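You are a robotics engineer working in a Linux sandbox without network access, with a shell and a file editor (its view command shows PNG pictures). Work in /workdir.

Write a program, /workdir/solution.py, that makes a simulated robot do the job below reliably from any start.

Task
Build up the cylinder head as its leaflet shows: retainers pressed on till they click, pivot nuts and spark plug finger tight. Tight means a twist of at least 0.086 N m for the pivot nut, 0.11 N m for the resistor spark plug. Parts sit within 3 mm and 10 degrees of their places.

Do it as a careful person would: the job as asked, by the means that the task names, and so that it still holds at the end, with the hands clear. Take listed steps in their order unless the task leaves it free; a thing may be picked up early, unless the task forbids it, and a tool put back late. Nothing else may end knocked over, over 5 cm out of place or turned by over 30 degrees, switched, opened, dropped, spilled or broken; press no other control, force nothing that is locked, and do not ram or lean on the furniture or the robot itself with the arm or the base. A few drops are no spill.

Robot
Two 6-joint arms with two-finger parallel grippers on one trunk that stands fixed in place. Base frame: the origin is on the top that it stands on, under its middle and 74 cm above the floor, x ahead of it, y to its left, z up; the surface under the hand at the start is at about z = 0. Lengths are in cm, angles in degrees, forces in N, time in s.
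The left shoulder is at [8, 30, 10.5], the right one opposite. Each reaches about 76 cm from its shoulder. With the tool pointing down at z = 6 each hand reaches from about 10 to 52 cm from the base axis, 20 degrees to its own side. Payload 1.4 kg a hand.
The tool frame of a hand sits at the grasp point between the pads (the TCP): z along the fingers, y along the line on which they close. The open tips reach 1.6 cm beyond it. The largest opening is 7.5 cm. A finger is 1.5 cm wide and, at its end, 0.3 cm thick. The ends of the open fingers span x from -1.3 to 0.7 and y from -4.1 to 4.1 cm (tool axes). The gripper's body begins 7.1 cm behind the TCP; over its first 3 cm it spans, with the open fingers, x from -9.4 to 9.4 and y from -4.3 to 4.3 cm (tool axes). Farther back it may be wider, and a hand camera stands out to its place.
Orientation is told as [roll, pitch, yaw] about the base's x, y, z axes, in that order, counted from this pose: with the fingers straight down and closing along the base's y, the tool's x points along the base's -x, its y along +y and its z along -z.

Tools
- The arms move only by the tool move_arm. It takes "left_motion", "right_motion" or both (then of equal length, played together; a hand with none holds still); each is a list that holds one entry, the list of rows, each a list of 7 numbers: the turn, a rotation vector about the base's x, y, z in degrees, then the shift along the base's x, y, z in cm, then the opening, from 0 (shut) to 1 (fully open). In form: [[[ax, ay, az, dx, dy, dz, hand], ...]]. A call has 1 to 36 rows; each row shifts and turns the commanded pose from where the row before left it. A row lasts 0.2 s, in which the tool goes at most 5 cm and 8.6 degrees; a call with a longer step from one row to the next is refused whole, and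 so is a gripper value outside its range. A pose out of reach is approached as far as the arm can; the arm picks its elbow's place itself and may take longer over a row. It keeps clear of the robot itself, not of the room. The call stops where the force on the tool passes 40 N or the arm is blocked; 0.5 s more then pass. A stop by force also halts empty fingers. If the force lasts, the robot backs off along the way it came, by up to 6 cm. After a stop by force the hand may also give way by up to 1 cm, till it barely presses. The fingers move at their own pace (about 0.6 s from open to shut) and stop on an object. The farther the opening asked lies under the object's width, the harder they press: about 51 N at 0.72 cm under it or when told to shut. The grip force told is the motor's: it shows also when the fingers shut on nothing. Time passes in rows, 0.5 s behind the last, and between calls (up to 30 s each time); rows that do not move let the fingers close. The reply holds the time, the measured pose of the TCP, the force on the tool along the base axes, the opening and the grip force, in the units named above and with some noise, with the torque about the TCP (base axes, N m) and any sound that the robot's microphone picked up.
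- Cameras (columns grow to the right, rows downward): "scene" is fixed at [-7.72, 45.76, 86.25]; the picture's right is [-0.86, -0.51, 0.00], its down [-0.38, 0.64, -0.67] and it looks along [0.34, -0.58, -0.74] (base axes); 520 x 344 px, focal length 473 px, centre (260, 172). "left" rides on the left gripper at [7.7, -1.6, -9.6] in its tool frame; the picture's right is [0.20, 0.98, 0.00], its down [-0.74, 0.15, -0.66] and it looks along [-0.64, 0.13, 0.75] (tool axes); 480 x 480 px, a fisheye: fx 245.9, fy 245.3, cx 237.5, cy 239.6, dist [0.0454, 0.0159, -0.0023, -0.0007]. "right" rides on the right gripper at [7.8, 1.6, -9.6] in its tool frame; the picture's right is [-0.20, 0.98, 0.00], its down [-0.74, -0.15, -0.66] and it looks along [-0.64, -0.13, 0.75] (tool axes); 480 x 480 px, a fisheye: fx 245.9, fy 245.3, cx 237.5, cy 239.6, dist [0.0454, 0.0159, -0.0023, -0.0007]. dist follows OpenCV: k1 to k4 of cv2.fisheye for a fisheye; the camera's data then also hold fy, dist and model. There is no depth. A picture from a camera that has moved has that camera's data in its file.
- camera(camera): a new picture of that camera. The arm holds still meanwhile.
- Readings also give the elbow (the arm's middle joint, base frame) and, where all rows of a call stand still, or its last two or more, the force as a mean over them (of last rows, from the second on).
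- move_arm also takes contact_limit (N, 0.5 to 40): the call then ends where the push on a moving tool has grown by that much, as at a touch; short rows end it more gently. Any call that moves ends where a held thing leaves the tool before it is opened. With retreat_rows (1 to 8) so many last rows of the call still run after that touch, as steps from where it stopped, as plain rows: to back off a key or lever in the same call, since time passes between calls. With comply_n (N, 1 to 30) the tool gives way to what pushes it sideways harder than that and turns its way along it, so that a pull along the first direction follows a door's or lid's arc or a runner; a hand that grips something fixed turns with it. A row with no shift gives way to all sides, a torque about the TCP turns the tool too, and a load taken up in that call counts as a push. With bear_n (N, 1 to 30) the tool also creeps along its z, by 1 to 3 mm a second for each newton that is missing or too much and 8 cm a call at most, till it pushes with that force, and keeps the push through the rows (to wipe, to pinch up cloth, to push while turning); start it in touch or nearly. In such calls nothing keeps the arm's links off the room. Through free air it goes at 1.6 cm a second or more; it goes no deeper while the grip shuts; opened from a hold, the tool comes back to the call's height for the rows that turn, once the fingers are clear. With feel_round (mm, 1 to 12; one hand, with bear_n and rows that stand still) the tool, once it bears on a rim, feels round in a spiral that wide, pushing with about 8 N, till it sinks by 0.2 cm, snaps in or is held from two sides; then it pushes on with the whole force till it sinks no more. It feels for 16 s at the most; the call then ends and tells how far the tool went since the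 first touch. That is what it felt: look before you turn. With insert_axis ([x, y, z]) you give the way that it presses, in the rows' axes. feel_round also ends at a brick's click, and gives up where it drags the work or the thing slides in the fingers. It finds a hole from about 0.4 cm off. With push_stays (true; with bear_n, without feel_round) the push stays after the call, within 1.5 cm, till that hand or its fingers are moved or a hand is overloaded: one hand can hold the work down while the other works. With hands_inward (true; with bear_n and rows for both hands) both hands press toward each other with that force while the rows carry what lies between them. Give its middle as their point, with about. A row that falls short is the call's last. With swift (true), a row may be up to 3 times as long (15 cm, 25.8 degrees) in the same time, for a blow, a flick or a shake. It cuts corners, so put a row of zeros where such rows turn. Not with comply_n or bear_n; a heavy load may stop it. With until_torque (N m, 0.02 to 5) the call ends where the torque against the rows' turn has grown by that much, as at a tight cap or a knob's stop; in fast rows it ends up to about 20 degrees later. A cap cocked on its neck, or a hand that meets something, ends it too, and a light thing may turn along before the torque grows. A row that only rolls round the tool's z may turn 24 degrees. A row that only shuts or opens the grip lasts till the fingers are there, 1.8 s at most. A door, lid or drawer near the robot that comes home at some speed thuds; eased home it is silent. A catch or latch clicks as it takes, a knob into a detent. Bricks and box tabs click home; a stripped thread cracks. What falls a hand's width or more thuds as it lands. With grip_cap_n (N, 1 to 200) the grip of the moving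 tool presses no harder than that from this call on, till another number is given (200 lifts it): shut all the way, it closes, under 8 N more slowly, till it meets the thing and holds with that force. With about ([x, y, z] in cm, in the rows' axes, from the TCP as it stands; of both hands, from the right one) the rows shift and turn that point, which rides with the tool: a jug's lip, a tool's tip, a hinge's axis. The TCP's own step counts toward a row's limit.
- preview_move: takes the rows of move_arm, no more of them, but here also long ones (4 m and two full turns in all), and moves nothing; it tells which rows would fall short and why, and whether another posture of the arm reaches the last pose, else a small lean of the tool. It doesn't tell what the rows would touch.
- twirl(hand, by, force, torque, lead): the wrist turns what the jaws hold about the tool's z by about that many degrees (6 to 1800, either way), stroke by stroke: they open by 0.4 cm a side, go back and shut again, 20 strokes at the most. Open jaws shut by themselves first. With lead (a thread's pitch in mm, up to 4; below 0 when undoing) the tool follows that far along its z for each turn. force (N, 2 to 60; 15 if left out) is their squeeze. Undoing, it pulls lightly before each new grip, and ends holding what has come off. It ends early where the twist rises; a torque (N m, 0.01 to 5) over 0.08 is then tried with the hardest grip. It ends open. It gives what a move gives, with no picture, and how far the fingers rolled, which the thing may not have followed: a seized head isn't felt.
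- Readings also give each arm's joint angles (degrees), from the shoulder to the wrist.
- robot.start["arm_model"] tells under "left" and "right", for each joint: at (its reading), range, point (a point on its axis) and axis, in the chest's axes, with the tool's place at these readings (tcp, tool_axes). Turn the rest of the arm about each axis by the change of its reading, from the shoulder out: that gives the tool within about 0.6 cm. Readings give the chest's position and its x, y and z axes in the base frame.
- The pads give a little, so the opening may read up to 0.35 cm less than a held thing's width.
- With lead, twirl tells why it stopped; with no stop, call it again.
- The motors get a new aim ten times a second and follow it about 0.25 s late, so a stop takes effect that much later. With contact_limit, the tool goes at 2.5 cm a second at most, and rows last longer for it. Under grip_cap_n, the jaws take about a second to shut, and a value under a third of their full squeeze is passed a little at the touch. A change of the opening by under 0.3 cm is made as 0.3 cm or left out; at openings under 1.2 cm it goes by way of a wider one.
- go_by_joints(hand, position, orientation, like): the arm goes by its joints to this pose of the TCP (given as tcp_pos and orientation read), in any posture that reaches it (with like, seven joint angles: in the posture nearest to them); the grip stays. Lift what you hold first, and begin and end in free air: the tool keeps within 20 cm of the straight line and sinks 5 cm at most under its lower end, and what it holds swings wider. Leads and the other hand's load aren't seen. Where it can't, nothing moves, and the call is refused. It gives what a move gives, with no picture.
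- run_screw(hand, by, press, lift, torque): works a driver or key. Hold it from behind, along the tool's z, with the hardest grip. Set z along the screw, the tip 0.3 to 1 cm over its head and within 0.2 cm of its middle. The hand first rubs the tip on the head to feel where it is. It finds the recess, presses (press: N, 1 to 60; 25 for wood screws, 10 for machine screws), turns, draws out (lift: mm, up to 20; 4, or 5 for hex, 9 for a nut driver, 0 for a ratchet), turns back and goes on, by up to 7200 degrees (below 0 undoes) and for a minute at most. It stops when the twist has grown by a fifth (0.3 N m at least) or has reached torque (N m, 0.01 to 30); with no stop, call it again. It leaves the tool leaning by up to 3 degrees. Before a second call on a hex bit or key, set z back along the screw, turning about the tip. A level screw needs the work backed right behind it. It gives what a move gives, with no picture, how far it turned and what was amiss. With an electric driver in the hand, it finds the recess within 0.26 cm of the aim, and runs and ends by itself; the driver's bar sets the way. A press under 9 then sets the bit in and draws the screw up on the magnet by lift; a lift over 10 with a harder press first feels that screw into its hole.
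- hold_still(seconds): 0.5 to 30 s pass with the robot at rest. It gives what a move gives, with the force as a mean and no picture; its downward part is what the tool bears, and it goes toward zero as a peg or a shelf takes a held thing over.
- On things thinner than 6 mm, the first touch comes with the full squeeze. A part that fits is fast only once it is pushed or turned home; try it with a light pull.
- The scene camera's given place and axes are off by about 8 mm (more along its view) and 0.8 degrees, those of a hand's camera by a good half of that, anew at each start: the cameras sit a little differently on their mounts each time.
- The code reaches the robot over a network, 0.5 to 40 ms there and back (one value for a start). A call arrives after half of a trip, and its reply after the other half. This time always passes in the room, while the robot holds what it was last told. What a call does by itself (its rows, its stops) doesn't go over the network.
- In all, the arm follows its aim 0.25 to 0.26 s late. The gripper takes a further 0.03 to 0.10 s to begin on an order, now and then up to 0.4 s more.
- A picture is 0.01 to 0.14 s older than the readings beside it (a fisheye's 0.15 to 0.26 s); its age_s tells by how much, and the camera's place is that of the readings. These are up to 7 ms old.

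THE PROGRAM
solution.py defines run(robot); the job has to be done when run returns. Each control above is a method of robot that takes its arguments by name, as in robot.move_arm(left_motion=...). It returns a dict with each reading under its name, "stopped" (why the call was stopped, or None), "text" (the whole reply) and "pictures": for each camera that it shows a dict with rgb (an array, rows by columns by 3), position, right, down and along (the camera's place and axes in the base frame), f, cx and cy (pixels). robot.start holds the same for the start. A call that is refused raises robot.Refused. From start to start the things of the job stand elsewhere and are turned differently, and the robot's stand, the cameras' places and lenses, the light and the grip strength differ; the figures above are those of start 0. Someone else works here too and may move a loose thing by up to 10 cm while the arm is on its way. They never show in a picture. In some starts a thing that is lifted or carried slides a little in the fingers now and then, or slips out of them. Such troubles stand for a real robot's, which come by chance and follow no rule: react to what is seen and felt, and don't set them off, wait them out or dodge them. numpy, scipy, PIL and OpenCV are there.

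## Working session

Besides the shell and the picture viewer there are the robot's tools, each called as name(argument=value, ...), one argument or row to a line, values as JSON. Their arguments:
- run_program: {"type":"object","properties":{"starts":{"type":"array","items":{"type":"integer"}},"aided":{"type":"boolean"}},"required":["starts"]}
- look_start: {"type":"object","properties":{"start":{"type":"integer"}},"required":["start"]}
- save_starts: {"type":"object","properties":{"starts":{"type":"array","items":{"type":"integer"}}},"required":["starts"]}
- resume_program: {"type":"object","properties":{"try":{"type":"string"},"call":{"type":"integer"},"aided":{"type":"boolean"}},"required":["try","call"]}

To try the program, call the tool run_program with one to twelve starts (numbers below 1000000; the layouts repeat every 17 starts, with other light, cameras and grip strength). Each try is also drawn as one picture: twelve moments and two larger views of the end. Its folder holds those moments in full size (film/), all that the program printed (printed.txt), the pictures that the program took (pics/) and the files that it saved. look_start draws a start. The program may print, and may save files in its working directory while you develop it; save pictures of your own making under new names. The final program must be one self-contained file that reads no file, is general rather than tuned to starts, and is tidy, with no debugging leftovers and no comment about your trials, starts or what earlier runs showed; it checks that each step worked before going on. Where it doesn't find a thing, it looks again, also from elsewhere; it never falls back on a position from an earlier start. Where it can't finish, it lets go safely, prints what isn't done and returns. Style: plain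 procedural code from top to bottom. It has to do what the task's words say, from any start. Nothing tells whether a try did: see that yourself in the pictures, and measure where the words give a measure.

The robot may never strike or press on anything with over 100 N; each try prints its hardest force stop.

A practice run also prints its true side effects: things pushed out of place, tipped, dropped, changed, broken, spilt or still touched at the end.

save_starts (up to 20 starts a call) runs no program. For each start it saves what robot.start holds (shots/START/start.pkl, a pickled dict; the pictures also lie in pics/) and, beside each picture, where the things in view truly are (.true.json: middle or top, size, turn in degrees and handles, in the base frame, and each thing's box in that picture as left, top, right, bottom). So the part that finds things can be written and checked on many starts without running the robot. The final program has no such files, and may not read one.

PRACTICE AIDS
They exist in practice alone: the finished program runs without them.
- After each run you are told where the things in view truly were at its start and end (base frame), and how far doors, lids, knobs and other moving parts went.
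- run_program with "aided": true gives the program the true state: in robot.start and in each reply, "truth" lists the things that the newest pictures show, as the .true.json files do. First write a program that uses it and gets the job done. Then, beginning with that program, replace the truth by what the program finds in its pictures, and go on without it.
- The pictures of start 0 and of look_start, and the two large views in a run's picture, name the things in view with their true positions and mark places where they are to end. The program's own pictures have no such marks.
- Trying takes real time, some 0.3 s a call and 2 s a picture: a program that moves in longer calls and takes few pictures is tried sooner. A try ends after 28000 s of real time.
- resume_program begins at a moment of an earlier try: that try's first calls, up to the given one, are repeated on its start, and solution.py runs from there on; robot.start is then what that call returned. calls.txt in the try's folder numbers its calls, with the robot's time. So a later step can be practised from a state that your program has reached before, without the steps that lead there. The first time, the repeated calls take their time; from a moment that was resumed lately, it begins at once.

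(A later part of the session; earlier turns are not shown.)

```bash
cd /workdir && cat src/f_plan.py src/g_handle.py src/h_fit.py
```

```text
# ---------------------------------------------------------------- choosing hand, grasp and way

LIFT = 3.5


def opening_for(width):
    return min(width + 1.2, FULL_OPENING)


@lru_cache(None)
def grasps_of(kind):
    """The ways to take a part: the tool's pose in the part's frame as it holds it, and as it reaches for it."""
    part, grasps = PARTS[kind], []
    back = inv(part["rests"][0]) if part["rests"] else at()
    for number, (point, turns, width, depth) in enumerate(part["grips"]):
        for turn, lean, tilt in product(turns, range(-40, 46, 5), (0, -10, 10) if len(turns) == 2 else (0,)):
            holding, reaching = (back @ at(*point) @ rz(turn) @ rx(side) @ downward(0, lean) @ at(z=-depth) for side in (0, tilt))
            grasps.append(dict(holding=holding, reaching=reaching, width=width, fits=number == 0 and tilt == 0, tilt=tilt))
    return grasps


def strain(hand, tools, rises):
    """What it costs to work at these poses of the tool and so high above them; infinite where out of reach."""
    room = np.min([leeway(hand, joints_for(hand, at(z=height) @ tools)) for height in rises], axis=0)
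    lean = np.degrees(np.arccos(-tools[..., 2, 2].clip(-1, 1)))
    return np.where(room > 2.5, 4 / np.maximum(room, 2.5) + (lean / 40) ** 2, np.inf)


def crowding(hand, tool, rises, room, width):
    """What it costs to go straight down to a pose of the tool; infinite where the room is in the way."""
    gap = min(gap_at(hand, joints, room, width, False) for joints in joints_for(hand, at(z=np.linspace(0, max(rises), 4)) @ tool))
    return np.inf if gap < 0.05 else 1.5 * max(1 / (gap + 0.1) - 1.2, 0)


def open_places(thing, count=14):
    """Poses in which a part could rest on open parts of the table, spread out before the robot."""
    spots = np.array([(x, y) for x in range(14, 44, 2) for y in range(-42, 43, 2)])
    dots = np.concatenate([carry(place_of(other), other["shape"]["dots"]) for other in things_but([thing])])
    gaps = cKDTree(dots[:, :2]).query(spots)[0]
    reach = np.min([norm(spots - ARM[hand]["base"], axis=1) for hand in HANDS], axis=0)
    merit, poses = np.where((gaps > 5) & (reach > 17), np.minimum(gaps, 11) - 0.15 * abs(reach - 28), -np.inf), []
    for _ in range(count):
        if merit.max() > -np.inf:
            spot = spots[merit.argmax()]
            merit[norm(spots - spot, axis=1) < 7] = -np.inf
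            for rest in PARTS[thing["kind"]]["rests"]:
                poses += list(at(*spot) @ rz(ROUND[::2]) @ at(*-carry(rest, [thing["shape"]["middle"]])[0, :2]) @ rest)
    return np.array(poses).reshape(-1, 4, 4)


def above_table(tools, width):
    """Whether the hand is level enough and clear of the table at these poses."""
    corners = np.r_[hand_shape(round(opening_for(width), 1))["corners"], CAMERA_BOX["corners"]]
    heights = tools[..., 2, :3] @ corners.T + tools[..., 2, 3:]
    return (heights > np.where(corners[:, 2] < -3, 0.8, -0.2 * abs(tools[..., 2, 1:2]).clip(0, 0.1) * 10)).all(axis=-1) & (abs(tools[..., 2, 1]) < 0.2)


def seats_at(kind, place):
    return at(*place, PARTS[kind]["seat"]) @ rz(PARTS[kind]["turns"])


def choose_move(thing, place):
    """The first of the fewest and easiest moves that bring a part to its place on the head, or with no place, into the open.

    Gives the cost of all moves, the hand, the grasp's number and where to set the part down (None: on the head).
    """
    part, grasps, spots = PARTS[thing["kind"]], grasps_of(thing["kind"]), open_places(thing)
    seats = head_pose() @ seats_at(thing["kind"], place) if place else spots[:0]
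    poses, entry = np.r_[thing["pose"][None], seats, spots], part["gates"][0] - part["seat"] + 0.6
    on_head = np.isin(np.arange(len(poses)), 1 + np.arange(len(seats)))
    tools = poses[:, None] @ np.array([grasp["holding"] for grasp in grasps])
    tools[0] = thing["pose"] @ np.array([grasp["reaching"] for grasp in grasps])
    widths, fits, tilts = (np.array([grasp[key] for grasp in grasps]) for key in ("width", "fits", "tilt"))
    usable = fits | ~on_head[:, None]
    for width in set(widths):
        usable[:, widths == width] &= above_table(tools[:, widths == width], width)
    costs, heights = np.full((len(poses), 2, len(grasps)), np.inf), {False: (0, LIFT + 1), True: (0, entry, entry + 1.5)}
    for (side, hand), (goal, rises) in product(enumerate(HANDS), heights.items()):
        chosen = usable & (on_head == goal)[:, None]
        costs[:, side][chosen] = strain(hand, tools[chosen], rises)
    costs = (costs + 0.2 * abs(tilts) + 0.3 * ~fits).reshape(len(poses), -1)
    costs[0, thing["barred"]] = np.inf
    ends, checked = on_head if place else np.arange(len(poses)) > 0, set()
    rooms = [room_for(hand, [thing], drops=()) for hand in HANDS]
    while True:
        ahead, steps = np.where(ends, 0, np.inf), []
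        for _ in range(4):
            arrive = costs + ahead[:, None]
            leave = costs + arrive.min(axis=0) + 4
            steps.append((leave.argmin(axis=1), arrive.argmin(axis=0)))
            ahead = np.where(ends, 0, leave.min(axis=1))
        if ahead[0] == np.inf:
            return np.inf, None, None, None
        node, route = 0, []
        for grasp_from, node_with in steps[::-1]:
            if not ends[node]:
                route += [(node, grasp_from[node]), (node_with[grasp_from[node]], grasp_from[node])]
                node = route[-1][0]
        if checked.issuperset(route):
            node, number = route[1]
            return ahead[0], HANDS[number // len(grasps)], number, None if on_head[node] else poses[node]
        for node, number in set(route) - checked:
            side, grasp = divmod(number, len(grasps))
            costs[node, number] += crowding(HANDS[side], tools[node, grasp], heights[on_head[node]], rooms[side], opening_for(widths[grasp]))
            checked.add((node, number))


# ---------------------------------------------------------------- taking parts from the table

def holds(hand):
    thing = ARM[hand]["held"]
    return thing is not None and width_now(hand) > 0.5 * thing["width"]


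def see_on_table(view, thing, reach):
    """Corrects the pose of a part that rests on the table or in the stand. False if it isn't there."""
    camera, form, screens = camera_of(view), thing["shape"], screens_in(view, [thing])
    if "hole" in thing:
        stand = things_of("stand")[0]
        pose, score, _ = search(view, stand["shape"], [inv(camera) @ stand["pose"]], trust_on_table("stand", stand["pose"]),
                                screens_in(view, [stand]), reach)
        if score > 0.4:
            for rod in things_of("rod"):
                rod["pose"] = camera @ pose @ inv(stand["pose"]) @ rod["pose"]
            stand["pose"] = camera @ pose
        pose, score, _ = search(view, form, [inv(camera) @ thing["pose"]], within(0.03, 0.03, 0.005, 1.5, 1.5, 0.1), screens, 0,
                                (8, 5, 3, 2, 1, 0.6))
        thing["pose"] = camera @ pose
        return score > 0.3
    pose, score, _ = search(view, form, [inv(camera) @ thing["pose"]], trust_on_table(thing["kind"], thing["pose"]), screens, reach, gap=1.5)
    metal = metal_in(colours_on_table(view, [thing])[1], PARTS[thing["kind"]]["brass"])
    there = score > 0.4 and metal[silhouette(view, form, pose)].mean() > 0.3
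    if there:
        thing["pose"] = camera @ pose
    return there


def feel_table(hand, thing, grasp):
    """Touches the table beside a part, and corrects the part's pose along the line of sight by the height found."""
    corners = hand_shape(round(width_now(hand), 1))["corners"]
    tool = thing["pose"] @ grasp["reaching"]
    slide(hand, at(z=-carry(tool, corners)[:, 2].min() - 0.7) @ tool, 0.5)
    table = carry(tool_now(hand), corners)[:, 2].min()
    sight = middle_of(thing) - (tool_now(hand) @ ARM[hand]["mount"])[:3, 3]
    if abs(table) < 0.6:
        thing["pose"] = at(*sight * table / sight[2]) @ thing["pose"]
    return abs(table) < 0.6


def reach_for(hand, thing, grasp):
    """Brings the open fingers round a part. False if it isn't where it was thought or they don't get down beside it."""
    planned = thing["pose"] @ grasp["reaching"]
    for height, reach in ((2, 25), (2, 6), (0, 4), (None, 4)):
        if not see_on_table(look(hand), thing, reach):
            thing["missed"] = True
            return False
        tool = thing["pose"] @ grasp["reaching"]
        moved = to_step(inv(planned) @ tool)
        if norm(moved[:3]) > 1.5 or norm(moved[3:]) > 8:
            return False
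        if reach == 6:
            settle(hand, at(z=height) @ tool, tolerance=0.12)
            if grasp["fits"] and "hole" not in thing:
                if not feel_table(hand, thing, grasp):
                    return False
            else:
                slide(hand, at(z=1) @ tool, 0.5)
        elif height is not None:
            slide(hand, at(z=height) @ tool, 0.5 if height == 0 else 1)
    return norm((inv(tool_now(hand)) @ tool)[:3, 3]) < 0.6


def pick(hand, thing, number):
    """Takes a part with the grasp of this number and lifts it. False if the hand is left empty."""
    arm, grasps = ARM[hand], grasps_of(thing["kind"])
    grasp = grasps[number % len(grasps)]
    opening, lift = opening_for(grasp["width"]), LIFT + ("hole" in thing)
    thing["barred"].append(number)
    park(other_than(hand))
    if not travel(hand, at(z=LIFT) @ thing["pose"] @ grasp["reaching"], opening):
        return False
    if reach_for(hand, thing, grasp):
        set_grip(hand, 0, 4, grip_cap_n=PARTS[thing["kind"]]["force"])
        if abs(width_now(hand) + 0.12 - grasp["width"]) < 0.35:
            tool, nominal = tool_now(hand), inv(grasp["holding"])
            offset = (inv(tool) @ thing["pose"] - inv(grasp["reaching"]))[:3, 3]
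            thing.update(in_hand=at(*offset * [1, 0, 1]) @ nominal, width=grasp["width"], barred=[])
            thing.pop("hole", None)
            arm["held"] = thing
            rise(hand, lift)
            return True
        set_grip(hand, opening, 2)
    slide(hand, at(z=max(0, (at(z=LIFT) @ thing["pose"] @ grasp["reaching"] - tool_now(hand))[2, 3])) @ tool_now(hand))
    return False


def let_go(hand, height):
    """Opens the fingers and lifts them away."""
    thing = ARM[hand]["held"]
    set_grip(hand, opening_for(thing["width"]), 2)
    ARM[hand]["held"] = None
    rise(hand, height)


def set_down(hand, pose):
    """Sets the held part down on the table at a pose. False if the hand doesn't get there with it."""
    thing = ARM[hand]["held"]
    park(other_than(hand))
    if not travel(hand, at(z=LIFT) @ pose @ inv(thing["in_hand"])) or not holds(hand):
        return False
    slide(hand, at(z=-0.5) @ pose @ inv(thing["in_hand"]), 0.5)
    thing["pose"] = at(*(place_of(thing) - pose)[:2, 3]) @ pose
    let_go(hand, LIFT)
    thing["missed"] = not see_on_table(look(hand), thing, 15)
    return True


def empty_hand(hand):
    """Sets down what a hand still holds. A part that it has lost is taken off the list; gives where that was."""
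    thing, place = ARM[hand]["held"], tool_now(hand)[:3, 3]
    if holds(hand):
        poses = open_places(thing)
        tools = poses @ inv(thing["in_hand"])
        costs = np.where(above_table(tools, thing["width"]), strain(hand, tools, (0, LIFT)), np.inf)
        for number in np.argsort(costs)[:6]:
            if costs[number] < np.inf and holds(hand) and set_down(hand, poses[number]):
                break
    if ARM[hand]["held"] and not holds(hand):
        place, ARM[hand]["held"] = tool_now(hand)[:3, 3], None
        forget(thing)
        set_grip(hand, opening_for(thing["width"]), 8)
    return place


def make_room(thing):
    """Moves the nearest loose part that can be moved away from a part that can't be taken. False if there is none."""
    for other in sorted(loose_things(), key=lambda other: norm(middle_of(other) - middle_of(thing))):
        if other is not thing and norm(middle_of(other) - middle_of(thing)) < 12:
            _, hand, number, pose = choose_move(other, None)
            if hand:
                if pick(hand, other, number):
                    set_down(hand, pose)
                    empty_hand(hand)
                return True
    return False


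def fetch(kind, place):
    """Gets a part of a kind into a hand that can fit it at a place. Gives that hand, or None."""
    for _ in range(12):
        for thing in [thing for thing in loose_things() if thing.get("missed")]:
            forget(thing)
            JOB["last seen"] = middle_of(thing)
        spare = [thing for thing in things_of(kind) if "on_head" not in thing]
        if not spare:
            survey([kind], JOB["last seen"])
            spare = [thing for thing in things_of(kind) if "on_head" not in thing]
        if not spare:
            return None
        (_, hand, number, pose), thing = min(((choose_move(thing, place), thing) for thing in spare), key=lambda plan: plan[0][0])
        if hand is None:
            if not thing["barred"] and not make_room(thing):
                return None
            thing["barred"] = []
        elif pick(hand, thing, number):
            if pose is None and holds(hand):
                return hand
            if holds(hand):
                set_down(hand, pose)
            JOB["last seen"] = empty_hand(hand)
    return None


# ---------------------------------------------------------------- fitting parts on the head

def watch(hand, depth):
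    """Sets the other hand's camera to look from the side at the held part, which is to go down by depth."""
    other, thing = other_than(hand), ARM[hand]["held"]
    target = place_of(thing)[:3, 3] - [0, 0, 1]
    sight, room = unit(target - (tool_now(hand) @ ARM[hand]["mount"])[:3, 3]), room_for(other, drops=(-3, 0, depth / 2, depth))
    postures = viewpoints(other, target, 17, 30, 8000, (0, 65))
    rays = target - (true_pose(other, postures) @ ARM[other]["mount"])[:, :3, 3]
    merits = norm(np.cross(sight, unit(rays)), axis=1) ** 2 / norm(rays, axis=1) * (abs(unit(rays)[:, 2] + 0.5) < 0.25)
    offers = []
    for merit, posture in sorted(zip(merits, postures), key=lambda offer: -offer[0])[:150]:
        if merit > 0 and len(offers) < 30 and gap_at(other, posture, room, FULL_OPENING) > 2:
            view = view_from(other, posture)
            back, screens = inv(camera_of(view)), screens_in(view, [thing, *things_of("head")])
            shares = [shown_share(view, seen["shape"], back @ place_of(seen), screens) for seen in (thing, *things_of("head"))]
            offers.append((merit * shares[0] * shares[1], posture))
    for _, posture in sorted(offers, key=lambda offer: -offer[0])[:4]:
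        if travel(other, true_pose(other, posture), FULL_OPENING) and see_head(look(other), 8, learn=True):
            return True
    return False


def locate(hand, watched):
    """The held part's pose on the head, from its own hand's camera and from the other one if that watches."""
    arm, thing, own = ARM[hand], ARM[hand]["held"], look(hand)
    see_head(own, 4)
    others, guess, screens = [], inv(arm["mount"]) @ thing["in_hand"], screens_in(own, [thing])
    if watched:
        side = look(other_than(hand))
        link = inv(camera_of(side)) @ ARM[side["hand"]]["head"] @ inv(arm["head"]) @ camera_of(own)
        others = [(side, link, screens_in(side, [thing]))]
    trust = trust_in(at(z=-1) @ thing["in_hand"], 0.2, 0.1, 0.2 if watched else 0.02, 1, 3, 1)
    pose, score, _ = fit(own, thing["shape"], guess, trust, screens, (5, 3, 2, 1, 0.6), gap=1.5, others=others)
    if score > 0.4:
        thing["in_hand"] = arm["mount"] @ pose
    return inv(arm["head"]) @ place_of(thing)


def tool_for(hand, seat, height):
    """The tool's pose that has the held part straight over its seat at a height."""
    return ARM[hand]["head"] @ at(z=height - seat[2, 3]) @ seat @ inv(ARM[hand]["held"]["in_hand"])


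def align(hand, seat, height, watched):
    """Brings the held part straight over its seat at a height."""
    for _ in range(3):
        seen = locate(hand, watched)
        if norm((seen - seat)[:2, 3]) < 0.08 and abs(seen[2, 3] - height) < 0.3 and norm(seen[:2, 2]) < 0.03:
            return
        settle(hand, tool_for(hand, seat, height), ARM[hand]["held"]["in_hand"][:3, 3], 0.07)


def wiggle(hand, radius):
    """Circles the commanded pose round where it is."""
    command, steps = ARM[hand]["command"], np.linspace(0, 1, 33)
    radii = 0.3 + (radius - 0.3) * steps
    commands = [*(at(radii * np.cos(6 * np.pi * steps), radii * np.sin(6 * np.pi * steps)) @ command), command, command]
    send(hand, commands, [ARM[hand]["grip"]] * len(commands))


def pass_gate(hand, seat, gate, below, watched):
    """Gets the held part, which may catch at the height of gate, down to the height below."""
    def passed():
        seen = locate(hand, watched)
        return holds(hand) and seen[2, 3] < below and norm((seen - seat)[:2, 3]) < 0.45

    for attempt in range(6):
        if attempt:
            slide(hand, at(z=gate + 0.5 - (inv(ARM[hand]["head"]) @ place_of(ARM[hand]["held"]))[2, 3]) @ tool_now(hand), 0.5)
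            align(hand, seat, gate + 0.5, watched)
        slide(hand, tool_for(hand, seat, min(gate - 0.9, below - 0.6)), 0.35)
        if passed():
            return True
        if not holds(hand):
            break
        wiggle(hand, 0.7 + 0.1 * attempt)
        if passed():
            return True
    return False


def insert(hand, place):
    """Lowers the held part onto its seat and lets it go. False, with the part lifted off again, if it doesn't get there."""
    arm, thing = ARM[hand], ARM[hand]["held"]
    part, seats = PARTS[thing["kind"]], seats_at(thing["kind"], place)
    hover, room = part["gates"][0] + 0.55, room_for(hand, drops=())
    tools, rises = head_pose() @ seats @ inv(thing["in_hand"]), (0, hover - part["seat"] + 1)
    costs = [cost + crowding(hand, tool, rises, room, opening_for(thing["width"])) if cost < np.inf else cost
             for cost, tool in zip(strain(hand, tools, rises), tools)]
    seat, arm["head"] = seats[np.argmin(costs)], head_pose()
    if not travel(hand, tool_for(hand, seat, hover + 1)) or not holds(hand):
        return False
    see_head(look(hand), 8, learn=True)
    watched = watch(hand, hover - part["seat"] + 1)
    align(hand, seat, hover, watched)
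    gates = [(gate, gate - 0.3) for gate in part["gates"][:-1]] + [(part["gates"][-1], min(part["gates"][-1] - 0.22, part["seat"] + 0.3))]
    if all(holds(hand) and pass_gate(hand, seat, gate, below, watched) for gate, below in gates):
        thing["on_head"] = at(z=-2.8) @ seat if thing["kind"] == "rod" else seat
        let_go(hand, max(hover - part["seat"], 2.5))
        return True
    slide(hand, at(z=hover + 1 - (inv(arm["head"]) @ place_of(thing))[2, 3]) @ tool_now(hand), 0.5)
    return False


def press(hand, place):
    """Presses a retainer home with the fingertips on both sides of the valve's stem. True once it clicks."""
    arm, turn = ARM[hand], inv(ARM[hand]["head"]) @ tool_now(hand)
    turn[:3, 3] = 0
    corners = hand_shape(1.1)["corners"]
    heights = carry(turn, corners)[:, 2]
    tip, clicks = corners[heights < heights.min() + 0.1].mean(axis=0) * [1, 0, 1], JOB["clicks"]

    def tips_at(height):
        return arm["head"] @ at(*place, height) @ turn @ at(*-tip)

    for _ in range(6):
        slide(hand, tips_at(13), grip=1.15 / FULL_OPENING)
        see_head(look(hand), 4)
        settle(hand, tips_at(13), tip, 0.06)
        slide(hand, tips_at(11.8), 0.4)
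        start, joints = read_joints(hand, arm["command"]), joints_now(hand)
        lever = carry(read_pose(hand, joints + 0.01 * np.eye(6)), [tip])[:, 0, 2] - carry(read_pose(hand, joints), [tip])[0, 2]
        for force in (5, 10, 15, 20, 25, 30, 34, 38):
            command = read_pose(hand, start - force * np.degrees(lever) / STIFFNESS)
            if not send(hand, between(arm["command"], command, 4), [arm["grip"]] * 4) or JOB["clicks"] > clicks:
                break
        send(hand, between(arm["command"], read_pose(hand, start), 8), [arm["grip"]] * 8)
        slide(hand, tips_at(15.5))
        if JOB["clicks"] > clicks:
            return True
    return False


def choose_turn(thing):
    """The hand, its lean, and the yaws from which and by which it can turn a hexagon, stroke by stroke."""
    part, yaws, offers = PARTS[thing["kind"]], np.arange(180, -180, -10), []
    opening, drop = opening_for(thing["width"]), part["seat"] - part["tight"]
    for hand, lean in product(HANDS, range(5, 41, 5)):
        tools, room = place_of(thing) @ at(z=part["hexagon"] - drop), room_for(hand, [thing], drops=())
        tools = at(*tools[:3, 3]) @ downward(yaws + JOB["state"][38], lean) @ at(z=-1.15)
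        costs = np.array([cost + crowding(hand, tool, (0, drop), room, opening) if cost < np.inf else cost
                          for cost, tool in zip(strain(hand, tools, (0, drop + 2)), tools)])
        for first, span in product(range(len(yaws)), (60, 120)):
            offers.append((np.roll(costs, -first)[:span // 10 + 1].max() + 2 * (span < 120), hand, lean, yaws[first], span))
    return min(offers)


def tighten(thing):
    """Screws a nut or the plug down till the pads are forced apart by its corners. True once it is tight."""
    part, (cost, hand, lean, first, span) = PARTS[thing["kind"]], choose_turn(thing)
    arm, opening, height = ARM[hand], opening_for(thing["width"]), part["seat"] - 0.05

    def tool_at(yaw, height):
        return arm["head"] @ at(*thing["on_head"][:2, 3], height + part["hexagon"]) @ downward(yaw, lean) @ at(z=-1.15)

    clear, arm["head"] = thing["shape"]["corners"][:, 2].max() - part["hexagon"] + 1.5, head_pose()
    park(other_than(hand))
    if cost == np.inf or not travel(hand, tool_at(first, height + clear), opening):
        return False
    see_head(look(hand), 8, learn=True)
    settle(hand, tool_at(first, height + 1))
    slide(hand, tool_at(first, height), 0.5)
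    widths, tight = [], False
    for _ in range(10 * 360 // span):
        set_grip(hand, 0, 3, grip_cap_n=part["force"])
        for yaws in np.split(first - np.linspace(0, span, 19)[1:], 3):
            height = max(height - PITCH * span / 1080, part["tight"])
            follow(hand, joints_for(hand, tool_at(yaws, height - 0.3)))
            widths.append(width_now(hand))
            lag = to_step(tool_now(hand) @ inv(tool_at(yaws[-1], height)))[5]
            tight = widths[-1] > np.median(widths) + 0.1 and (lag > 1.3 or JOB["reply"][hand + "_wrist_torque"][2] > 0.15)
            if tight:
                break
        set_grip(hand, opening, 1)
        if tight:
            break
        follow(hand, joints_for(hand, tool_at(np.arange(first - span + 7.5, first + 1, 7.5), height)))
    rise(hand, clear)
    thing["on_head"] = at(z=part["tight"] - part["seat"]) @ thing["on_head"]
    return tight


def fit_part(kind, place):
    """One step of the leaflet. True once it is done."""
    for _ in range(4):
        hand = fetch(kind, place)
        if hand is None:
            return False
        thing = ARM[hand]["held"]
        if insert(hand, place):
            return press(hand, place) if kind == "retainer" else tighten(thing) if "tight" in PARTS[kind] else True
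        JOB["last seen"] = empty_hand(hand)
    return False


def run(robot):
    steps = [(kind, place) for kind, part in PARTS.items() for place in part["places"]]
    begin(robot)
    views = find_head()
    if views and find_stand(views):
        JOB["last seen"] = head_pose()[:3, 3]
        survey(PARTS, JOB["last seen"], views)
        while steps and fit_part(*steps[0]):
            steps.pop(0)
    for hand in HANDS:
        empty_hand(hand)
        park(hand)
    if steps:
        print("Not done:", ", ".join(PARTS[kind]["name"] for kind, _ in steps))
```

```bash
cd /workdir && cat dv.py sv.py t_plan.py
```

```text
"""development harness"""
import sys,pickle,time,copy,os
sys.path.insert(0,'/workdir')
import numpy as np, core
from core import *
np.set_printoptions(precision=2,suppress=True,linewidth=170)
NAMES={'push rod guide':'guide','valve spring':'spring','push rod':'rod','rocker arm':'rocker','spring retainer':'retainer','pivot nut':'nut','resistor spark plug':'plug','cylinder head leaflet':'leaflet'}
LOG=dict(views=[],calls=0,truth=None,verbose=False)
class Spy:
    def __init__(s,robot): s.robot=robot; s.start=robot.start; s.Refused=robot.Refused; LOG['truth']=robot.start.get('truth')
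    def __getattr__(s,n):
        def f(**k):
            r=getattr(s.robot,n)(**k); LOG['calls']+=1
            if r.get('truth'): LOG['truth']=r['truth']
            LOG.setdefault('replies',[]).append((n,{a:b for a,b in r.items() if a not in('pictures','truth','arm_model')},{h:ARM[h].get('command') for h in ARM}))
            if n!='camera':
                odd=[l for l in r['text'].split('\n') if not l.startswith(('left_','right_','chest','time_s','left joints','right joints','stops so'))]
                if odd: print('   !',LOG['calls'],n,odd)
            return r
        return f
_view_of=core.view_of
def view_of2(hand,picture):
    v=_view_of(hand,picture); v['tag']=LOG.get('tag',''); v['call']=LOG['calls']; v['truth']=LOG['truth']; v['state']=JOB['state'].copy(); v['mount']=ARM[hand].get('mount'); v['reply']={a:b for a,b in JOB['reply'].items() if a.startswith(HANDS)}; LOG['views'].append(v); return v
core.view_of=view_of2
def tag(t): LOG['tag']=t
def save():
    pickle.dump(dict(pics=[dict({k:x for k,x in v.items() if k!='image'},cam=v['hand']) for v in LOG['views']],arm={h:{k:x for k,x in ARM[h].items() if k!='held'} for h in ARM},state=JOB.get('state'),replies=LOG.get('replies')),open('data.pkl','wb'))
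def true_part(t):
    k=NAMES[t['name']]; x,y,z=t['centre']; yaw=t['yaw']
    if k=='guide': return at(x,y)@rz(yaw+90)@at(-1)
    if k=='rocker': return at(x,y)@rz(yaw+90)@at(.2)
    if k=='nut': return at(x,y,.75)@rz(yaw-90)@ry(90)@at(z=-1.15)
    if k=='plug': return at(x,y,.97)@rz(yaw-90)@ry(90)@at(z=-3.65)
    if k=='rod': return at(x,y,.4)
    if k=='leaflet': return at(x,y)@rz(yaw+90)
    return at(x,y)
LEAF0=shape([(np.array([[x,y,z] for y in(-21,21) for x,z in ((-9.6,0),(0,26.5),(9.6,0))]),UNSEEN,UNSEEN)])
LEAF=SHAPES['leaflet']; LEAF0['dots']=np.array([[-9.6+9.6*t,y,26.5*t] for t in np.linspace(0,1,20) for y in np.linspace(-21,21,29)])
STAND=SHAPES['stand']
def aided_begin(robot):
    r=Spy(robot); begin(r); T=robot.start['truth']
    rods=np.mean([t['centre'] for t in T if t['name']=='push rod'],axis=0)
    JOB['state'][36:38]=rods[:2]-[4.1,-17.9]
    JOB['head']=dict(kind='head',shape=SHAPES['head'],on_head=np.eye(4)); THINGS.append(JOB['head'])
    THINGS.append(dict(kind='stand',shape=STAND,pose=at(*rods[:2])))
    for t in T:
        k=NAMES[t['name']]; THINGS.append(dict(kind=k,shape=LEAF if k=='leaflet' else SHAPES[k],pose=true_part(t)))
def ckpt(name):
    J={k:v for k,v in JOB.items() if k not in('robot','reply')}
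    pickle.dump((J,ARM,THINGS,LOG['calls']),open(f'/workdir/ck/{name}.pkl','wb')); print('CKPT',name,'call',LOG['calls'])
def restore(robot,name):
    J,A,T,n=pickle.load(open(f'/workdir/ck/{name}.pkl','rb')); JOB.update(J,robot=Spy(robot),reply=robot.start); ARM.update(A); THINGS[:]=T; LOG['calls']=n
    for t in THINGS:
        if t['kind'] in SHAPES: t['shape']=SHAPES[t['kind']]
def start_no(): return os.getcwd().split('start')[-1]
def truth(kind,near=None):
    T=[t for t in LOG['truth'] if NAMES.get(t['name'])==kind]
    if near is not None and T: T=[min(T,key=lambda t:norm(np.array(t['centre'])-near))]
    return [(t['centre'],t['yaw'],t['tilt'],t['foot_top_z']) for t in T]
def status(h,txt=''):
    r=JOB['reply']; print(f'  [{LOG["calls"]}]',txt,'on head',(inv(head_pose())@tool_now(h))[:3,3],'F',r[h+'_force'],'M',r[h+'_wrist_torque'],'w',r[h+'_grip_width'],r[h+'_grasp_force'],r['stopped'] or '')
def regauge():
    rods=[t['pose'][:3,3] for t in THINGS if t['kind']=='rod']; c=np.mean(rods,0)[:2]-[4.1,-17.9]
    G=head_pose()@at(*-c); JOB['gauge']=G
    for t in THINGS:
        if 'pose' in t: t['pose']=G@t['pose']
def get(kind,i=0): return [t for t in THINGS if t['kind']==kind][i]
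def brief(T): return np.r_[to_step(T)]
def xalign(h,goal,lift,tol=.05):
    thing=ARM[h]['held']; tag('align')
    assert travel(h,head_pose()@at(z=lift+1)@goal@inv(thing['in_hand'])),'no way'
    for k in range(3):
        v=look(h); H=see_head(v,6 if k==0 else 0); I=thing['in_hand']; s=see_in_hand(v); 
        print('  head',v['head_score'],'hand',s,(thing['in_hand']-I)[:3,3],'part on head',brief(inv(goal)@inv(H)@place_of(thing)))
        if k==2: break
        print('  settle',settle(h,H@at(z=lift)@goal@inv(thing['in_hand']),thing['in_hand'][:3,3],tol))
    return H

def offline(start):
    """set up the state from a saved start, with a perfect calibration"""
    d=pickle.load(open(f'/workdir/shots/{start}/start.pkl','rb')); import json
    T=json.load(open(f'/workdir/shots/{start}/pics/000_scene.true.json'))['things']
    JOB.update(reply=d,state=np.zeros(39),floor=0); THINGS[:]=[dict(kind='mast',shape=SHAPES['mast'],pose=at())]
    for h in HANDS: learn_arm(h,d); ARM[h]['mount']=MOUNT[h]; THINGS.append(dict(kind='shoulder',shape=SHAPES['shoulder'],pose=at(*ARM[h]['base'])))
    rods=np.mean([t['centre'] for t in T if t['name']=='push rod'],axis=0)
    JOB['state'][36:38]=rods[:2]-[4.1,-17.9]
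    JOB['head']=dict(kind='head',shape=SHAPES['head'],on_head=np.eye(4)); THINGS.append(JOB['head'])
    THINGS.append(dict(kind='stand',shape=STAND,pose=at(*rods[:2])))
    for t in T:
        k=NAMES[t['name']]; THINGS.append(dict(kind=k,shape=LEAF if k=='leaflet' else SHAPES[k],pose=true_part(t)))
def descr(h,g,where,thing):
    T=thing['pose']@g; z=T[:3,2]
    return f"{h} lean@pick {np.degrees(np.arccos(-z[2])):.0f} lean in part {np.degrees(np.arccos(-g[2,2])):.0f} -> "+(f'goal{where}' if np.ndim(where)==0 else str(where[:3,3].round()))
SEATS={'guide':[at(z=DECK)],'spring':[at(VALVE_X,y,DECK) for y in SIDES],'retainer':[at(VALVE_X,y,11.0) for y in SIDES],'rod':[at(ROD_X,y,3.8) for y in SIDES],'rocker':[at(0,y,12.05) for y in SIDES],'nut':[at(0,y,12.8) for y in SIDES],'plug':[at(PLUG_X,0,DECK-1.19)]}
ENTRY=dict(guide=5.9,spring=4.3,retainer=1.7,rod=6.8,rocker=2.0,nut=1.4,plug=1.6)
def goals_of(kind,i): return [head_pose()@SEATS[kind][i]@rz(a) for a in ([0] if kind in('guide','rocker') else ROUND)]
def xput(h,pose):
    thing=ARM[h]['held']; tag('put')
    assert travel(h,at(z=3)@pose@inv(thing['in_hand'])),'no way'
    slide(h,at(z=-.3)@pose@inv(thing['in_hand']),.5); status(h,'down'); print('   z',place_of(thing)[2,3]-pose[2,3])
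    thing['pose']=at(*(place_of(thing)-pose)[:2,3])@pose; ARM[h]['held']=None
    set_grip(h,opening_for(thing['kind']),2); slide(h,at(z=3.5)@tool_now(h)); print('  seen',see_on_table(look(h),thing,6))
def fetch(thing,i):
    kind=thing['kind']; goals=goals_of(kind,i)
    for n in range(4):
        h,g,where=choose_move(thing,goals,ENTRY[kind],4.5 if kind=='rod' else HOVER); print(descr(h,g,where,thing))
        park(HANDS[h=='left'])
        if not xpick(h,thing,g,opening_for(kind),PARTS[kind]['force']): continue
        if np.ndim(where)==0: return h,inv(head_pose())@goals[where]
        xput(h,where)
def xrelease(h,goal,rise,w=None):
    thing=ARM[h]['held']; set_grip(h,w or opening_for(thing['kind']),2); ARM[h]['held']=None; thing['on_head']=goal
    slide(h,at(z=rise)@tool_now(h)); tag('released'); look(h); print('truth',truth(thing['kind']))
def xstart(robot):
    aided_begin(robot)
    for h in HANDS: park(h)
    for h in HANDS:
        V=calibrate_arm(h,6); print(h,np.array([v['head_score'] for v in V])); park(h)
    regauge()
def load_run(run):
    D=pickle.load(open(f'/workdir/runs/{run}/data.pkl','rb')); ARM.update(D['arm']); JOB['state']=D['state']
    for h in ARM: ARM[h]['held']=None
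    for p in D['pics']: p['image']=p['rgb'].astype(np.float32)
    return D['pics']
def where(h,goal,pic=True,reach=0):
    thing=ARM[h]['held']
    if pic:
        v=look(h); H=see_head(v,reach,False); s=see_in_hand(v)
        if H is not None: JOB['H']=H; v['fits'].append(('head',inv(camera_of(v))@H,v['head_score']))
    e=inv(JOB['H'])@place_of(thing); r=JOB['reply']
    print(f'  [{LOG["calls"]}] part',(e-goal)[:3,3],'z',e[2,3].round(2),'tilt',e[:2,2]*57.3,'F',r[h+'_force'],'w',r[h+'_grip_width'],(round(v['head_score'],2),round(s,2)) if pic else '')
    return e
def wiggle(h,r0,r1,turns=3):
    c=ARM[h]['command']; t=np.linspace(0,1,33); a=2*np.pi*turns*t; r=r0+(r1-r0)*t
    C=list(at(r*np.cos(a),r*np.sin(a),0)@c)+[c,c]
    return send(h,C,[ARM[h]['grip']]*len(C))
def xdown(h,goal,z,step=.3):
    thing=ARM[h]['held']; return slide(h,JOB['H']@at(z=z-goal[2,3])@goal@inv(thing['in_hand']),step)
def xseek(h,goal,zc,press=.8):
    xdown(h,goal,zc-press); e=where(h,goal)
    for k in range(5):
        if e[2,3]<zc-.25: return True
        wiggle(h,.3,.7+.1*k); e=where(h,goal)
        if e[2,3]>zc-.25: xdown(h,goal,zc+.3); xdown(h,goal,zc-press); e=where(h,goal)
    return e[2,3]<zc-.25
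def xover(h,goal,z):
    JOB['H']=xalign(h,goal,z-goal[2,3],.07)
def xpick(h,thing,g,opening,force=30,hover=3.5):
    tag('pick '+thing['kind'])
    assert travel(h,at(z=hover)@thing['pose']@g,opening),'no way'
    s=see_it(h,thing,25); print('  seen',s)
    if s<.4: print('MOVED'); retruth(thing,thing['pose'][:3,3]); return False
    slide(h,at(z=2)@thing['pose']@g); s=see_it(h,thing,6); print('  seen',s,'settle',settle(h,at(z=2)@thing['pose']@g,tolerance=.12))
    if thing['kind']!='rod':
        low=carry(thing['pose']@g,hand_shape(round(opening,1))['corners'])[:,2].min()
        slide(h,at(z=-low-.7)@thing['pose']@g,.5); f=tip_height(h); status(h,f'touch {f:.2f} low {low:.2f}')
        thing['pose']=along_sight(h,thing['pose'],thing['pose'][2,3]+f); see_on_table(look(h),thing,4)
    slide(h,thing['pose']@g,.5); s=see_it(h,thing,4); print('  seen',s,'off',brief(inv(thing['pose']@g)@tool_now(h)))
    set_grip(h,0,4,grip_cap_n=force); status(h,'closed')
    I=inv(tool_now(h))@thing['pose']; e=inv(g)
    thing['in_hand']=at(*((I-e)[:3,3]*[1,0,1]))@e; ARM[h]['held']=thing; thing['gripped']=thing['in_hand']
    T=tool_now(h); ARM[h]['level']=rz(90-np.degrees(np.arctan2(T[1,1],T[0,1])))@T
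    slide(h,at(z=4.2 if thing['kind']=='rod' else 3)@tool_now(h)); I=thing['in_hand']; s=see_in_hand(look(h)); print('  in hand',s,brief(thing['in_hand']@inv(I))[3:],(thing['in_hand']-I)[:3,3]); return True
def heard(): return 'heard' in JOB['reply']['text']
def xclick(h,goal):
    for z in (10,9,8,7,6,5):
        xdown(h,goal,z,.4); k=heard(); where(h,goal,False)
        if k: break
    xdown(h,goal,10.9,.5)
def xfirst():
    h,goal=fetch(get('guide'),0); xover(h,goal,14.3); xdown(h,goal,12.9); where(h,goal)
    print(xseek(h,goal,12.35)); xdown(h,goal,8.0,.5); where(h,goal); xrelease(h,goal,7,7.4)
    for i in (0,1):
        h,goal=fetch(get('spring',i),i); xover(h,goal,12.7); xdown(h,goal,9.6,.5); where(h,goal)
        print(xseek(h,goal,9.1)); xdown(h,goal,8.0,.5); where(h,goal); xrelease(h,goal,4)
    for i in (0,1):
        h,goal=fetch(get('retainer',i),i); xover(h,goal,12.7); print(xseek(h,goal,12.3)); xclick(h,goal); xrelease(h,goal,4)

def jacobian(h,q,point=(0,0,0)):
    T=read_pose(h,q)@at(*point); P=read_pose(h,q+1e-3*np.eye(6))@at(*point)
    return np.array([np.r_[(p-T)[:3,3]/100,np.radians(to_step(p@inv(T))[3:])] for p in P]).T*1e3*57.2958
def retruth(thing,near):
    t=min((t for t in LOG['truth'] if NAMES.get(t['name'])==thing['kind']),key=lambda t:norm(np.array(t['centre'])-near)); thing['pose']=JOB['gauge']@true_part(t)

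def see_it(h,thing,reach):
    v=look(h)
    if thing['kind']=='rod':
        st=get('stand'); old=st['pose']; print('  stand',see_on_table(v,st,reach),(st['pose']-old)[:3,3])
        y=min(ROD_HOLES,key=lambda y:norm((old@at(0,y)-thing['pose'])[:2,3])); thing['pose']=at(*(st['pose']@at(0,y,.4)-thing['pose'])[:3,3])@thing['pose']; reach=0
    return see_on_table(v,thing,reach)
STIFF=np.array([1.4,1.4,1.4,.17,.17,.17])
def xpress(h,i):
    slide(h,at(z=-1.5)@tool_now(h),grip=1.15/7.5); g=inv(head_pose())@tool_now(h); g[:3,3]=0
    C=hand_shape(.8)['corners']; z=carry(g,C)[:,2]; p=C[z<z.min()+.1].mean(0)*[1,0,1]
    def P(z): return JOB['H']@at(VALVE_X,SIDES[i],z)@g@at(*-p)
    JOB['H']=see_head(look(h)); slide(h,P(13)); JOB['H']=see_head(look(h)); settle(h,P(13),p,.06); slide(h,P(11.8),.4); status(h,'touch')
    c=read_joints(h,ARM[h]['command']); J=jacobian(h,joints_now(h),p)
    for F in (5,10,15,20,25,30,35):
        dq=J[2]*-F/STIFF; C=read_pose(h,c+dq); send(h,list(between(ARM[h]['command'],C,4)),[ARM[h]['grip']]*4); status(h,F); e=inv(JOB['H'])@tool_now(h)@at(*p); print('    ',e[:3,3],brief(e@inv(g))[3:],dq)
        if heard(): break
    send(h,list(between(ARM[h]['command'],read_pose(h,c),8)),[ARM[h]['grip']]*8); slide(h,P(15.5))
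def xfirst():
    h,goal=fetch(get('guide'),0); xover(h,goal,14.3); xdown(h,goal,12.9); where(h,goal)
    print(xseek(h,goal,12.35)); xdown(h,goal,8.0,.5); where(h,goal); xrelease(h,goal,7,7.4)
    for i in (0,1):
        h,goal=fetch(get('spring',i),i); xover(h,goal,12.7); xdown(h,goal,9.6,.5); where(h,goal)
        print(xseek(h,goal,9.1)); xdown(h,goal,8.0,.5); where(h,goal); xrelease(h,goal,4)
    for i in (0,1):
        h,goal=fetch(get('retainer',i),i); xover(h,goal,12.7); print(xseek(h,goal,12.3)); xrelease(h,goal,3); xpress(h,i)
def xrods():
    for i in (0,1):
        h,goal=fetch(get('rod',i),i); xover(h,goal,10.6); print(truth('rod')); print(xseek(h,goal,10.05)); print(truth('rod'))
        for z in (7.5,5,3.8): xdown(h,goal,z,.4); where(h,goal); print(truth('rod'))
        xrelease(h,goal@at(z=-2.85),3)
def xrockers():
    for i in (0,1):
        h,goal=fetch(get('rocker',i),i); xover(h,goal,13.9); print(truth('rocker')); print(xseek(h,goal,13.5)); print(truth('rocker'))
        xdown(h,goal,11.7,.4); where(h,goal); print(truth('rocker')); xrelease(h,goal,3)

def tstat(h,kind,txt=''):
    r=JOB['reply']; near=(inv(JOB['gauge'])@tool_now(h))[:3,3]; T=inv(JOB['H'])@tool_now(h)
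    print(f'  [{LOG["calls"]}]',txt,(T@at(z=1.1))[:3,3],'yaw %.1f'%(np.degrees(np.arctan2(T[1,1],T[0,1]))-90),'F',r[h+'_force'],'Mz',r[h+'_wrist_torque'][2],'w',r[h+'_grip_width'],truth(kind,near))
def xturn(h,axis,angle,sink=0,step=7,**k):
    """turn about the vertical through axis (world)"""
    n=int(abs(angle)/step)+1; t=np.arange(1,n+1)/n; T=ARM[h]['aim']
    P=at(*axis[:2])@at(z=-sink*t)@rz(angle*t)@at(*-axis[:2])@T; ARM[h]['aim']=P[-1]; return follow(h,joints_for(h,P),**k)
def yaw_of(T): return np.degrees(np.arctan2(-T[0,1],T[1,1]))
def xscrew(h,kind,goal,z,lean,y0,grips,span=120,pitch=.125):
    pz=PARTS[kind]['pads'][2]+.1; op=opening_for(kind)
    def P(y,z): return JOB['H']@at(*goal[:2,3],z+pz)@downward(y,lean)@at(z=-1.15)
    assert travel(h,at(z=2)@P(y0,z),op); JOB['H']=see_head(look(h),6); settle(h,at(z=1)@P(y0,z)); slide(h,P(y0,z),.5)
    for n,g in enumerate(grips):
        set_grip(h,0,3,grip_cap_n=g); out=[]
        for k in range(span//30):
            Y=y0-30*k-np.arange(1,6)*6; z-=pitch/12; follow(h,joints_for(h,P(Y,z-.3))); r=JOB['reply']
            out.append(f"lag {yaw_of(inv(JOB['H'])@tool_now(h))-Y[-1]:.1f} Mz {r[h+'_wrist_torque'][2]} w {r[h+'_grip_width']} Fz {r[h+'_force'][2]}")
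        print(LOG['calls'],n,g,' | '.join(out)); set_grip(h,op,1); follow(h,joints_for(h,P(np.arange(y0-span+7.5,y0+1,7.5),z)))
        look(h); print('     ',truth(kind,(inv(JOB['gauge'])@tool_now(h))[:3,3]),round(z,2)); z=max(z,goal[2,3])
def load_survey(run):
    """state as at the end of a survey run; returns views and true things (my frame)"""
    D=pickle.load(open(f'/workdir/runs/{run}/data.pkl','rb')); G,T=pickle.load(open(f'/workdir/runs/{run}/gauge.pkl','rb'))
    ARM.update(D['arm']); JOB.update(state=D['state'],floor=0,gauge=G,reply=D['pics'][0]['reply'])
    THINGS[:]=[dict(kind='mast',shape=SHAPES['mast'],pose=at())]
    for h in HANDS: ARM[h]['held']=None; THINGS.append(dict(kind='shoulder',shape=SHAPES['shoulder'],pose=at(*ARM[h]['base'])))
    JOB['head']=dict(kind='head',shape=SHAPES['head'],on_head=np.eye(4)); THINGS.append(JOB['head'])
    rods=np.mean([t['centre'] for t in T if t['name']=='push rod'],axis=0)
    true=[dict(kind='stand',shape=STAND,pose=G@at(*rods[:2]))]
    allT=list(T)
    for v in D['pics']:
        v['image']=v['rgb'].astype(np.float32)
        for t in v['truth']:
            if sum(u['name']==t['name'] for u in allT)<(1 if NAMES[t['name']] in('guide','plug','leaflet') else 2) and all(norm(np.subtract(u['centre'],t['centre']))>1 for u in allT): allT.append(t)
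    for t in allT:
        k=NAMES[t['name']]; true.append(dict(kind=k,shape=SHAPES[k],pose=G@true_part(t)))
    THINGS.append([t for t in true if t['kind']=='leaflet'][0])
    return D['pics'],[t for t in true if t['kind']!='leaflet']
RUNS=['026_start17','026_start20']+[f'027_start{n}' for n in (18,19,21,22,23,24,25,26)]
import sys,pickle,numpy as np,cv2
P=pickle.load(open('runs/'+sys.argv[1]+'/data.pkl','rb'))['pics']
ids=list(eval(sys.argv[2].replace('N',str(len(P))))); cols=int(sys.argv[3])
I=[cv2.putText(P[i]['rgb'][::-1,::-1,::-1].copy() if 0 else P[i]['rgb'][:,:,::-1].copy(),f"{i} {P[i]['tag']} {P[i]['hand']}",(5,470),0,.6,(0,255,0),1) for i in ids]
I+=[0*I[0]]*(-len(I)%cols)
cv2.imwrite('v/a.png',np.vstack([np.hstack(I[k:k+cols]) for k in range(0,len(I),cols)]))
from dv import *
for s in map(int,sys.argv[1:]):
    offline(s); print('start',s,JOB['state'][36:],len(THINGS))
    for kind in SEATS:
        for i,th in enumerate([t for t in THINGS if t['kind']==kind]):
            out=[];t0=time.time(); p0=th['pose'][:2,3].round()
            for n in range(4):
                m=choose_move(th,goals_of(kind,i),ENTRY[kind],4.5 if kind=='rod' else HOVER)
                if m is None: out.append('NONE'); break
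                out.append(descr(*m,th))
                if np.ndim(m[2])==0: break
                th['pose']=m[2]
            th['on_head']=SEATS[kind][i]
            print('  ',kind,p0,out,round(time.time()-t0,1))
```

```bash
cd /workdir && df -h . | tail -1; du -sh runs; ls runs | tail -12; ls runs/027_start26; ls runs/027_start26/pics | head; head -c 1200 runs/027_start26/calls.txt; echo; cat solution.py | head -50
```

```text
/dev/vda        252G  2.9G   79G   4% /
1.3G	runs
024_start2
025_start2
026_start17
026_start20
027_start18
027_start19
027_start21
027_start22
027_start23
027_start24
027_start25
027_start26
calls.txt
data.pkl
film
film.png
gauge.pkl
pics
printed.txt
solution.py
000_left.json
000_left.png
000_right.json
000_right.png
000_scene.json
000_scene.png
007_left.json
007_left.png
009_left.json
009_left.png
1 0.8 s go_by_joints
2 1.5 s go_by_joints
3 3.7 s move_arm
4 5.8 s move_arm
5 8.1 s move_arm
6 8.1 s camera
7 9.9 s move_arm
8 9.9 s camera
9 12.4 s move_arm
10 14.8 s move_arm
11 14.8 s camera
12 16.5 s move_arm
13 16.5 s camera
14 19.3 s move_arm
15 23.1 s move_arm
16 23.1 s camera
17 25.0 s move_arm
18 25.0 s camera
19 27.9 s move_arm
20 27.9 s camera
21 31.3 s move_arm
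22 31.3 s camera
23 37.5 s move_arm
24 37.5 s camera
25 40.8 s move_arm
26 40.8 s camera
27 43.6 s move_arm
28 43.6 s camera
29 47.1 s move_arm
30 51.4 s move_arm
31 51.4 s camera
32 55.1 s move_arm
33 55.1 s camera
34 58.8 s move_arm
35 58.8 s camera
36 62.1 s move_arm
37 62.1 s camera
38 66.9 s move_arm
39 66.9 s camera
40 68.8 s move_arm
41 68.8 s camera
42 71.8 s move_arm
43 71.8 s camera
44 75.0 s move_arm
45 80.6 s move_arm
46 80.6 s camera
47 87.2 s move_arm
48 87.2 s camera
49 93.2 s move_arm
50 93.2 s camera
51 98.1 s move_arm
52 103.3 s move_arm
53 103.3 s camera
54 106.3 s move_arm
55 108.9 s move_arm
56 108.9 s camera
57 111.5 s move_arm
58 113.8 s move_arm
59 113.8 s camera
60 118.2 s move_arm
61 118.2 s camera
62 121.7 s move_arm
63 121.7 s camera
64 125.6 s move_arm
65 128.0 s move_arm
66 128.0 s c
import sys; sys.path.insert(0,'/workdir')
from dv import *
def run(robot):
    try:
        aided_begin(robot); t0=time.process_time()
        for h in HANDS: park(h)
        tag('lookout')
        for h in HANDS:
            s=1 if h=='left' else -1
            for lean,z in ((25,26),(55,32)):
                print(travel(h,at(*ARM[h]['base'])@rz(-s*30)@at(26,0,z)@downward(0,lean),7.5)); look(h)
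            park(h)
        tag('cal')
        for h in HANDS:
            V=calibrate_arm(h,7); print(h,np.array([v['head_score'] for v in V])); park(h)
        regauge(); print('cpu',time.process_time()-t0)
        parts=[t for t in THINGS if t['kind'] in PARTS and t['kind']!='rod']; THINGS[:]=[t for t in THINGS if not any(t is p for p in parts)]
        spots=table_spots(); interest=np.ones(len(spots)); tag('survey')
        for n,p in enumerate([get('stand')]+parts):
            JOB['floor']=13 if n%2==0 else 5; tag('near '+p['kind'])
            v=next_view(spots,np.exp(-norm(spots-p['pose'][:3,3],axis=1)**2/8)+1e-9)
            if v is None: print('none',p['kind']); continue
        pickle.dump((JOB['gauge'],robot.start['truth']),open('gauge.pkl','wb'))
    finally: save()
```

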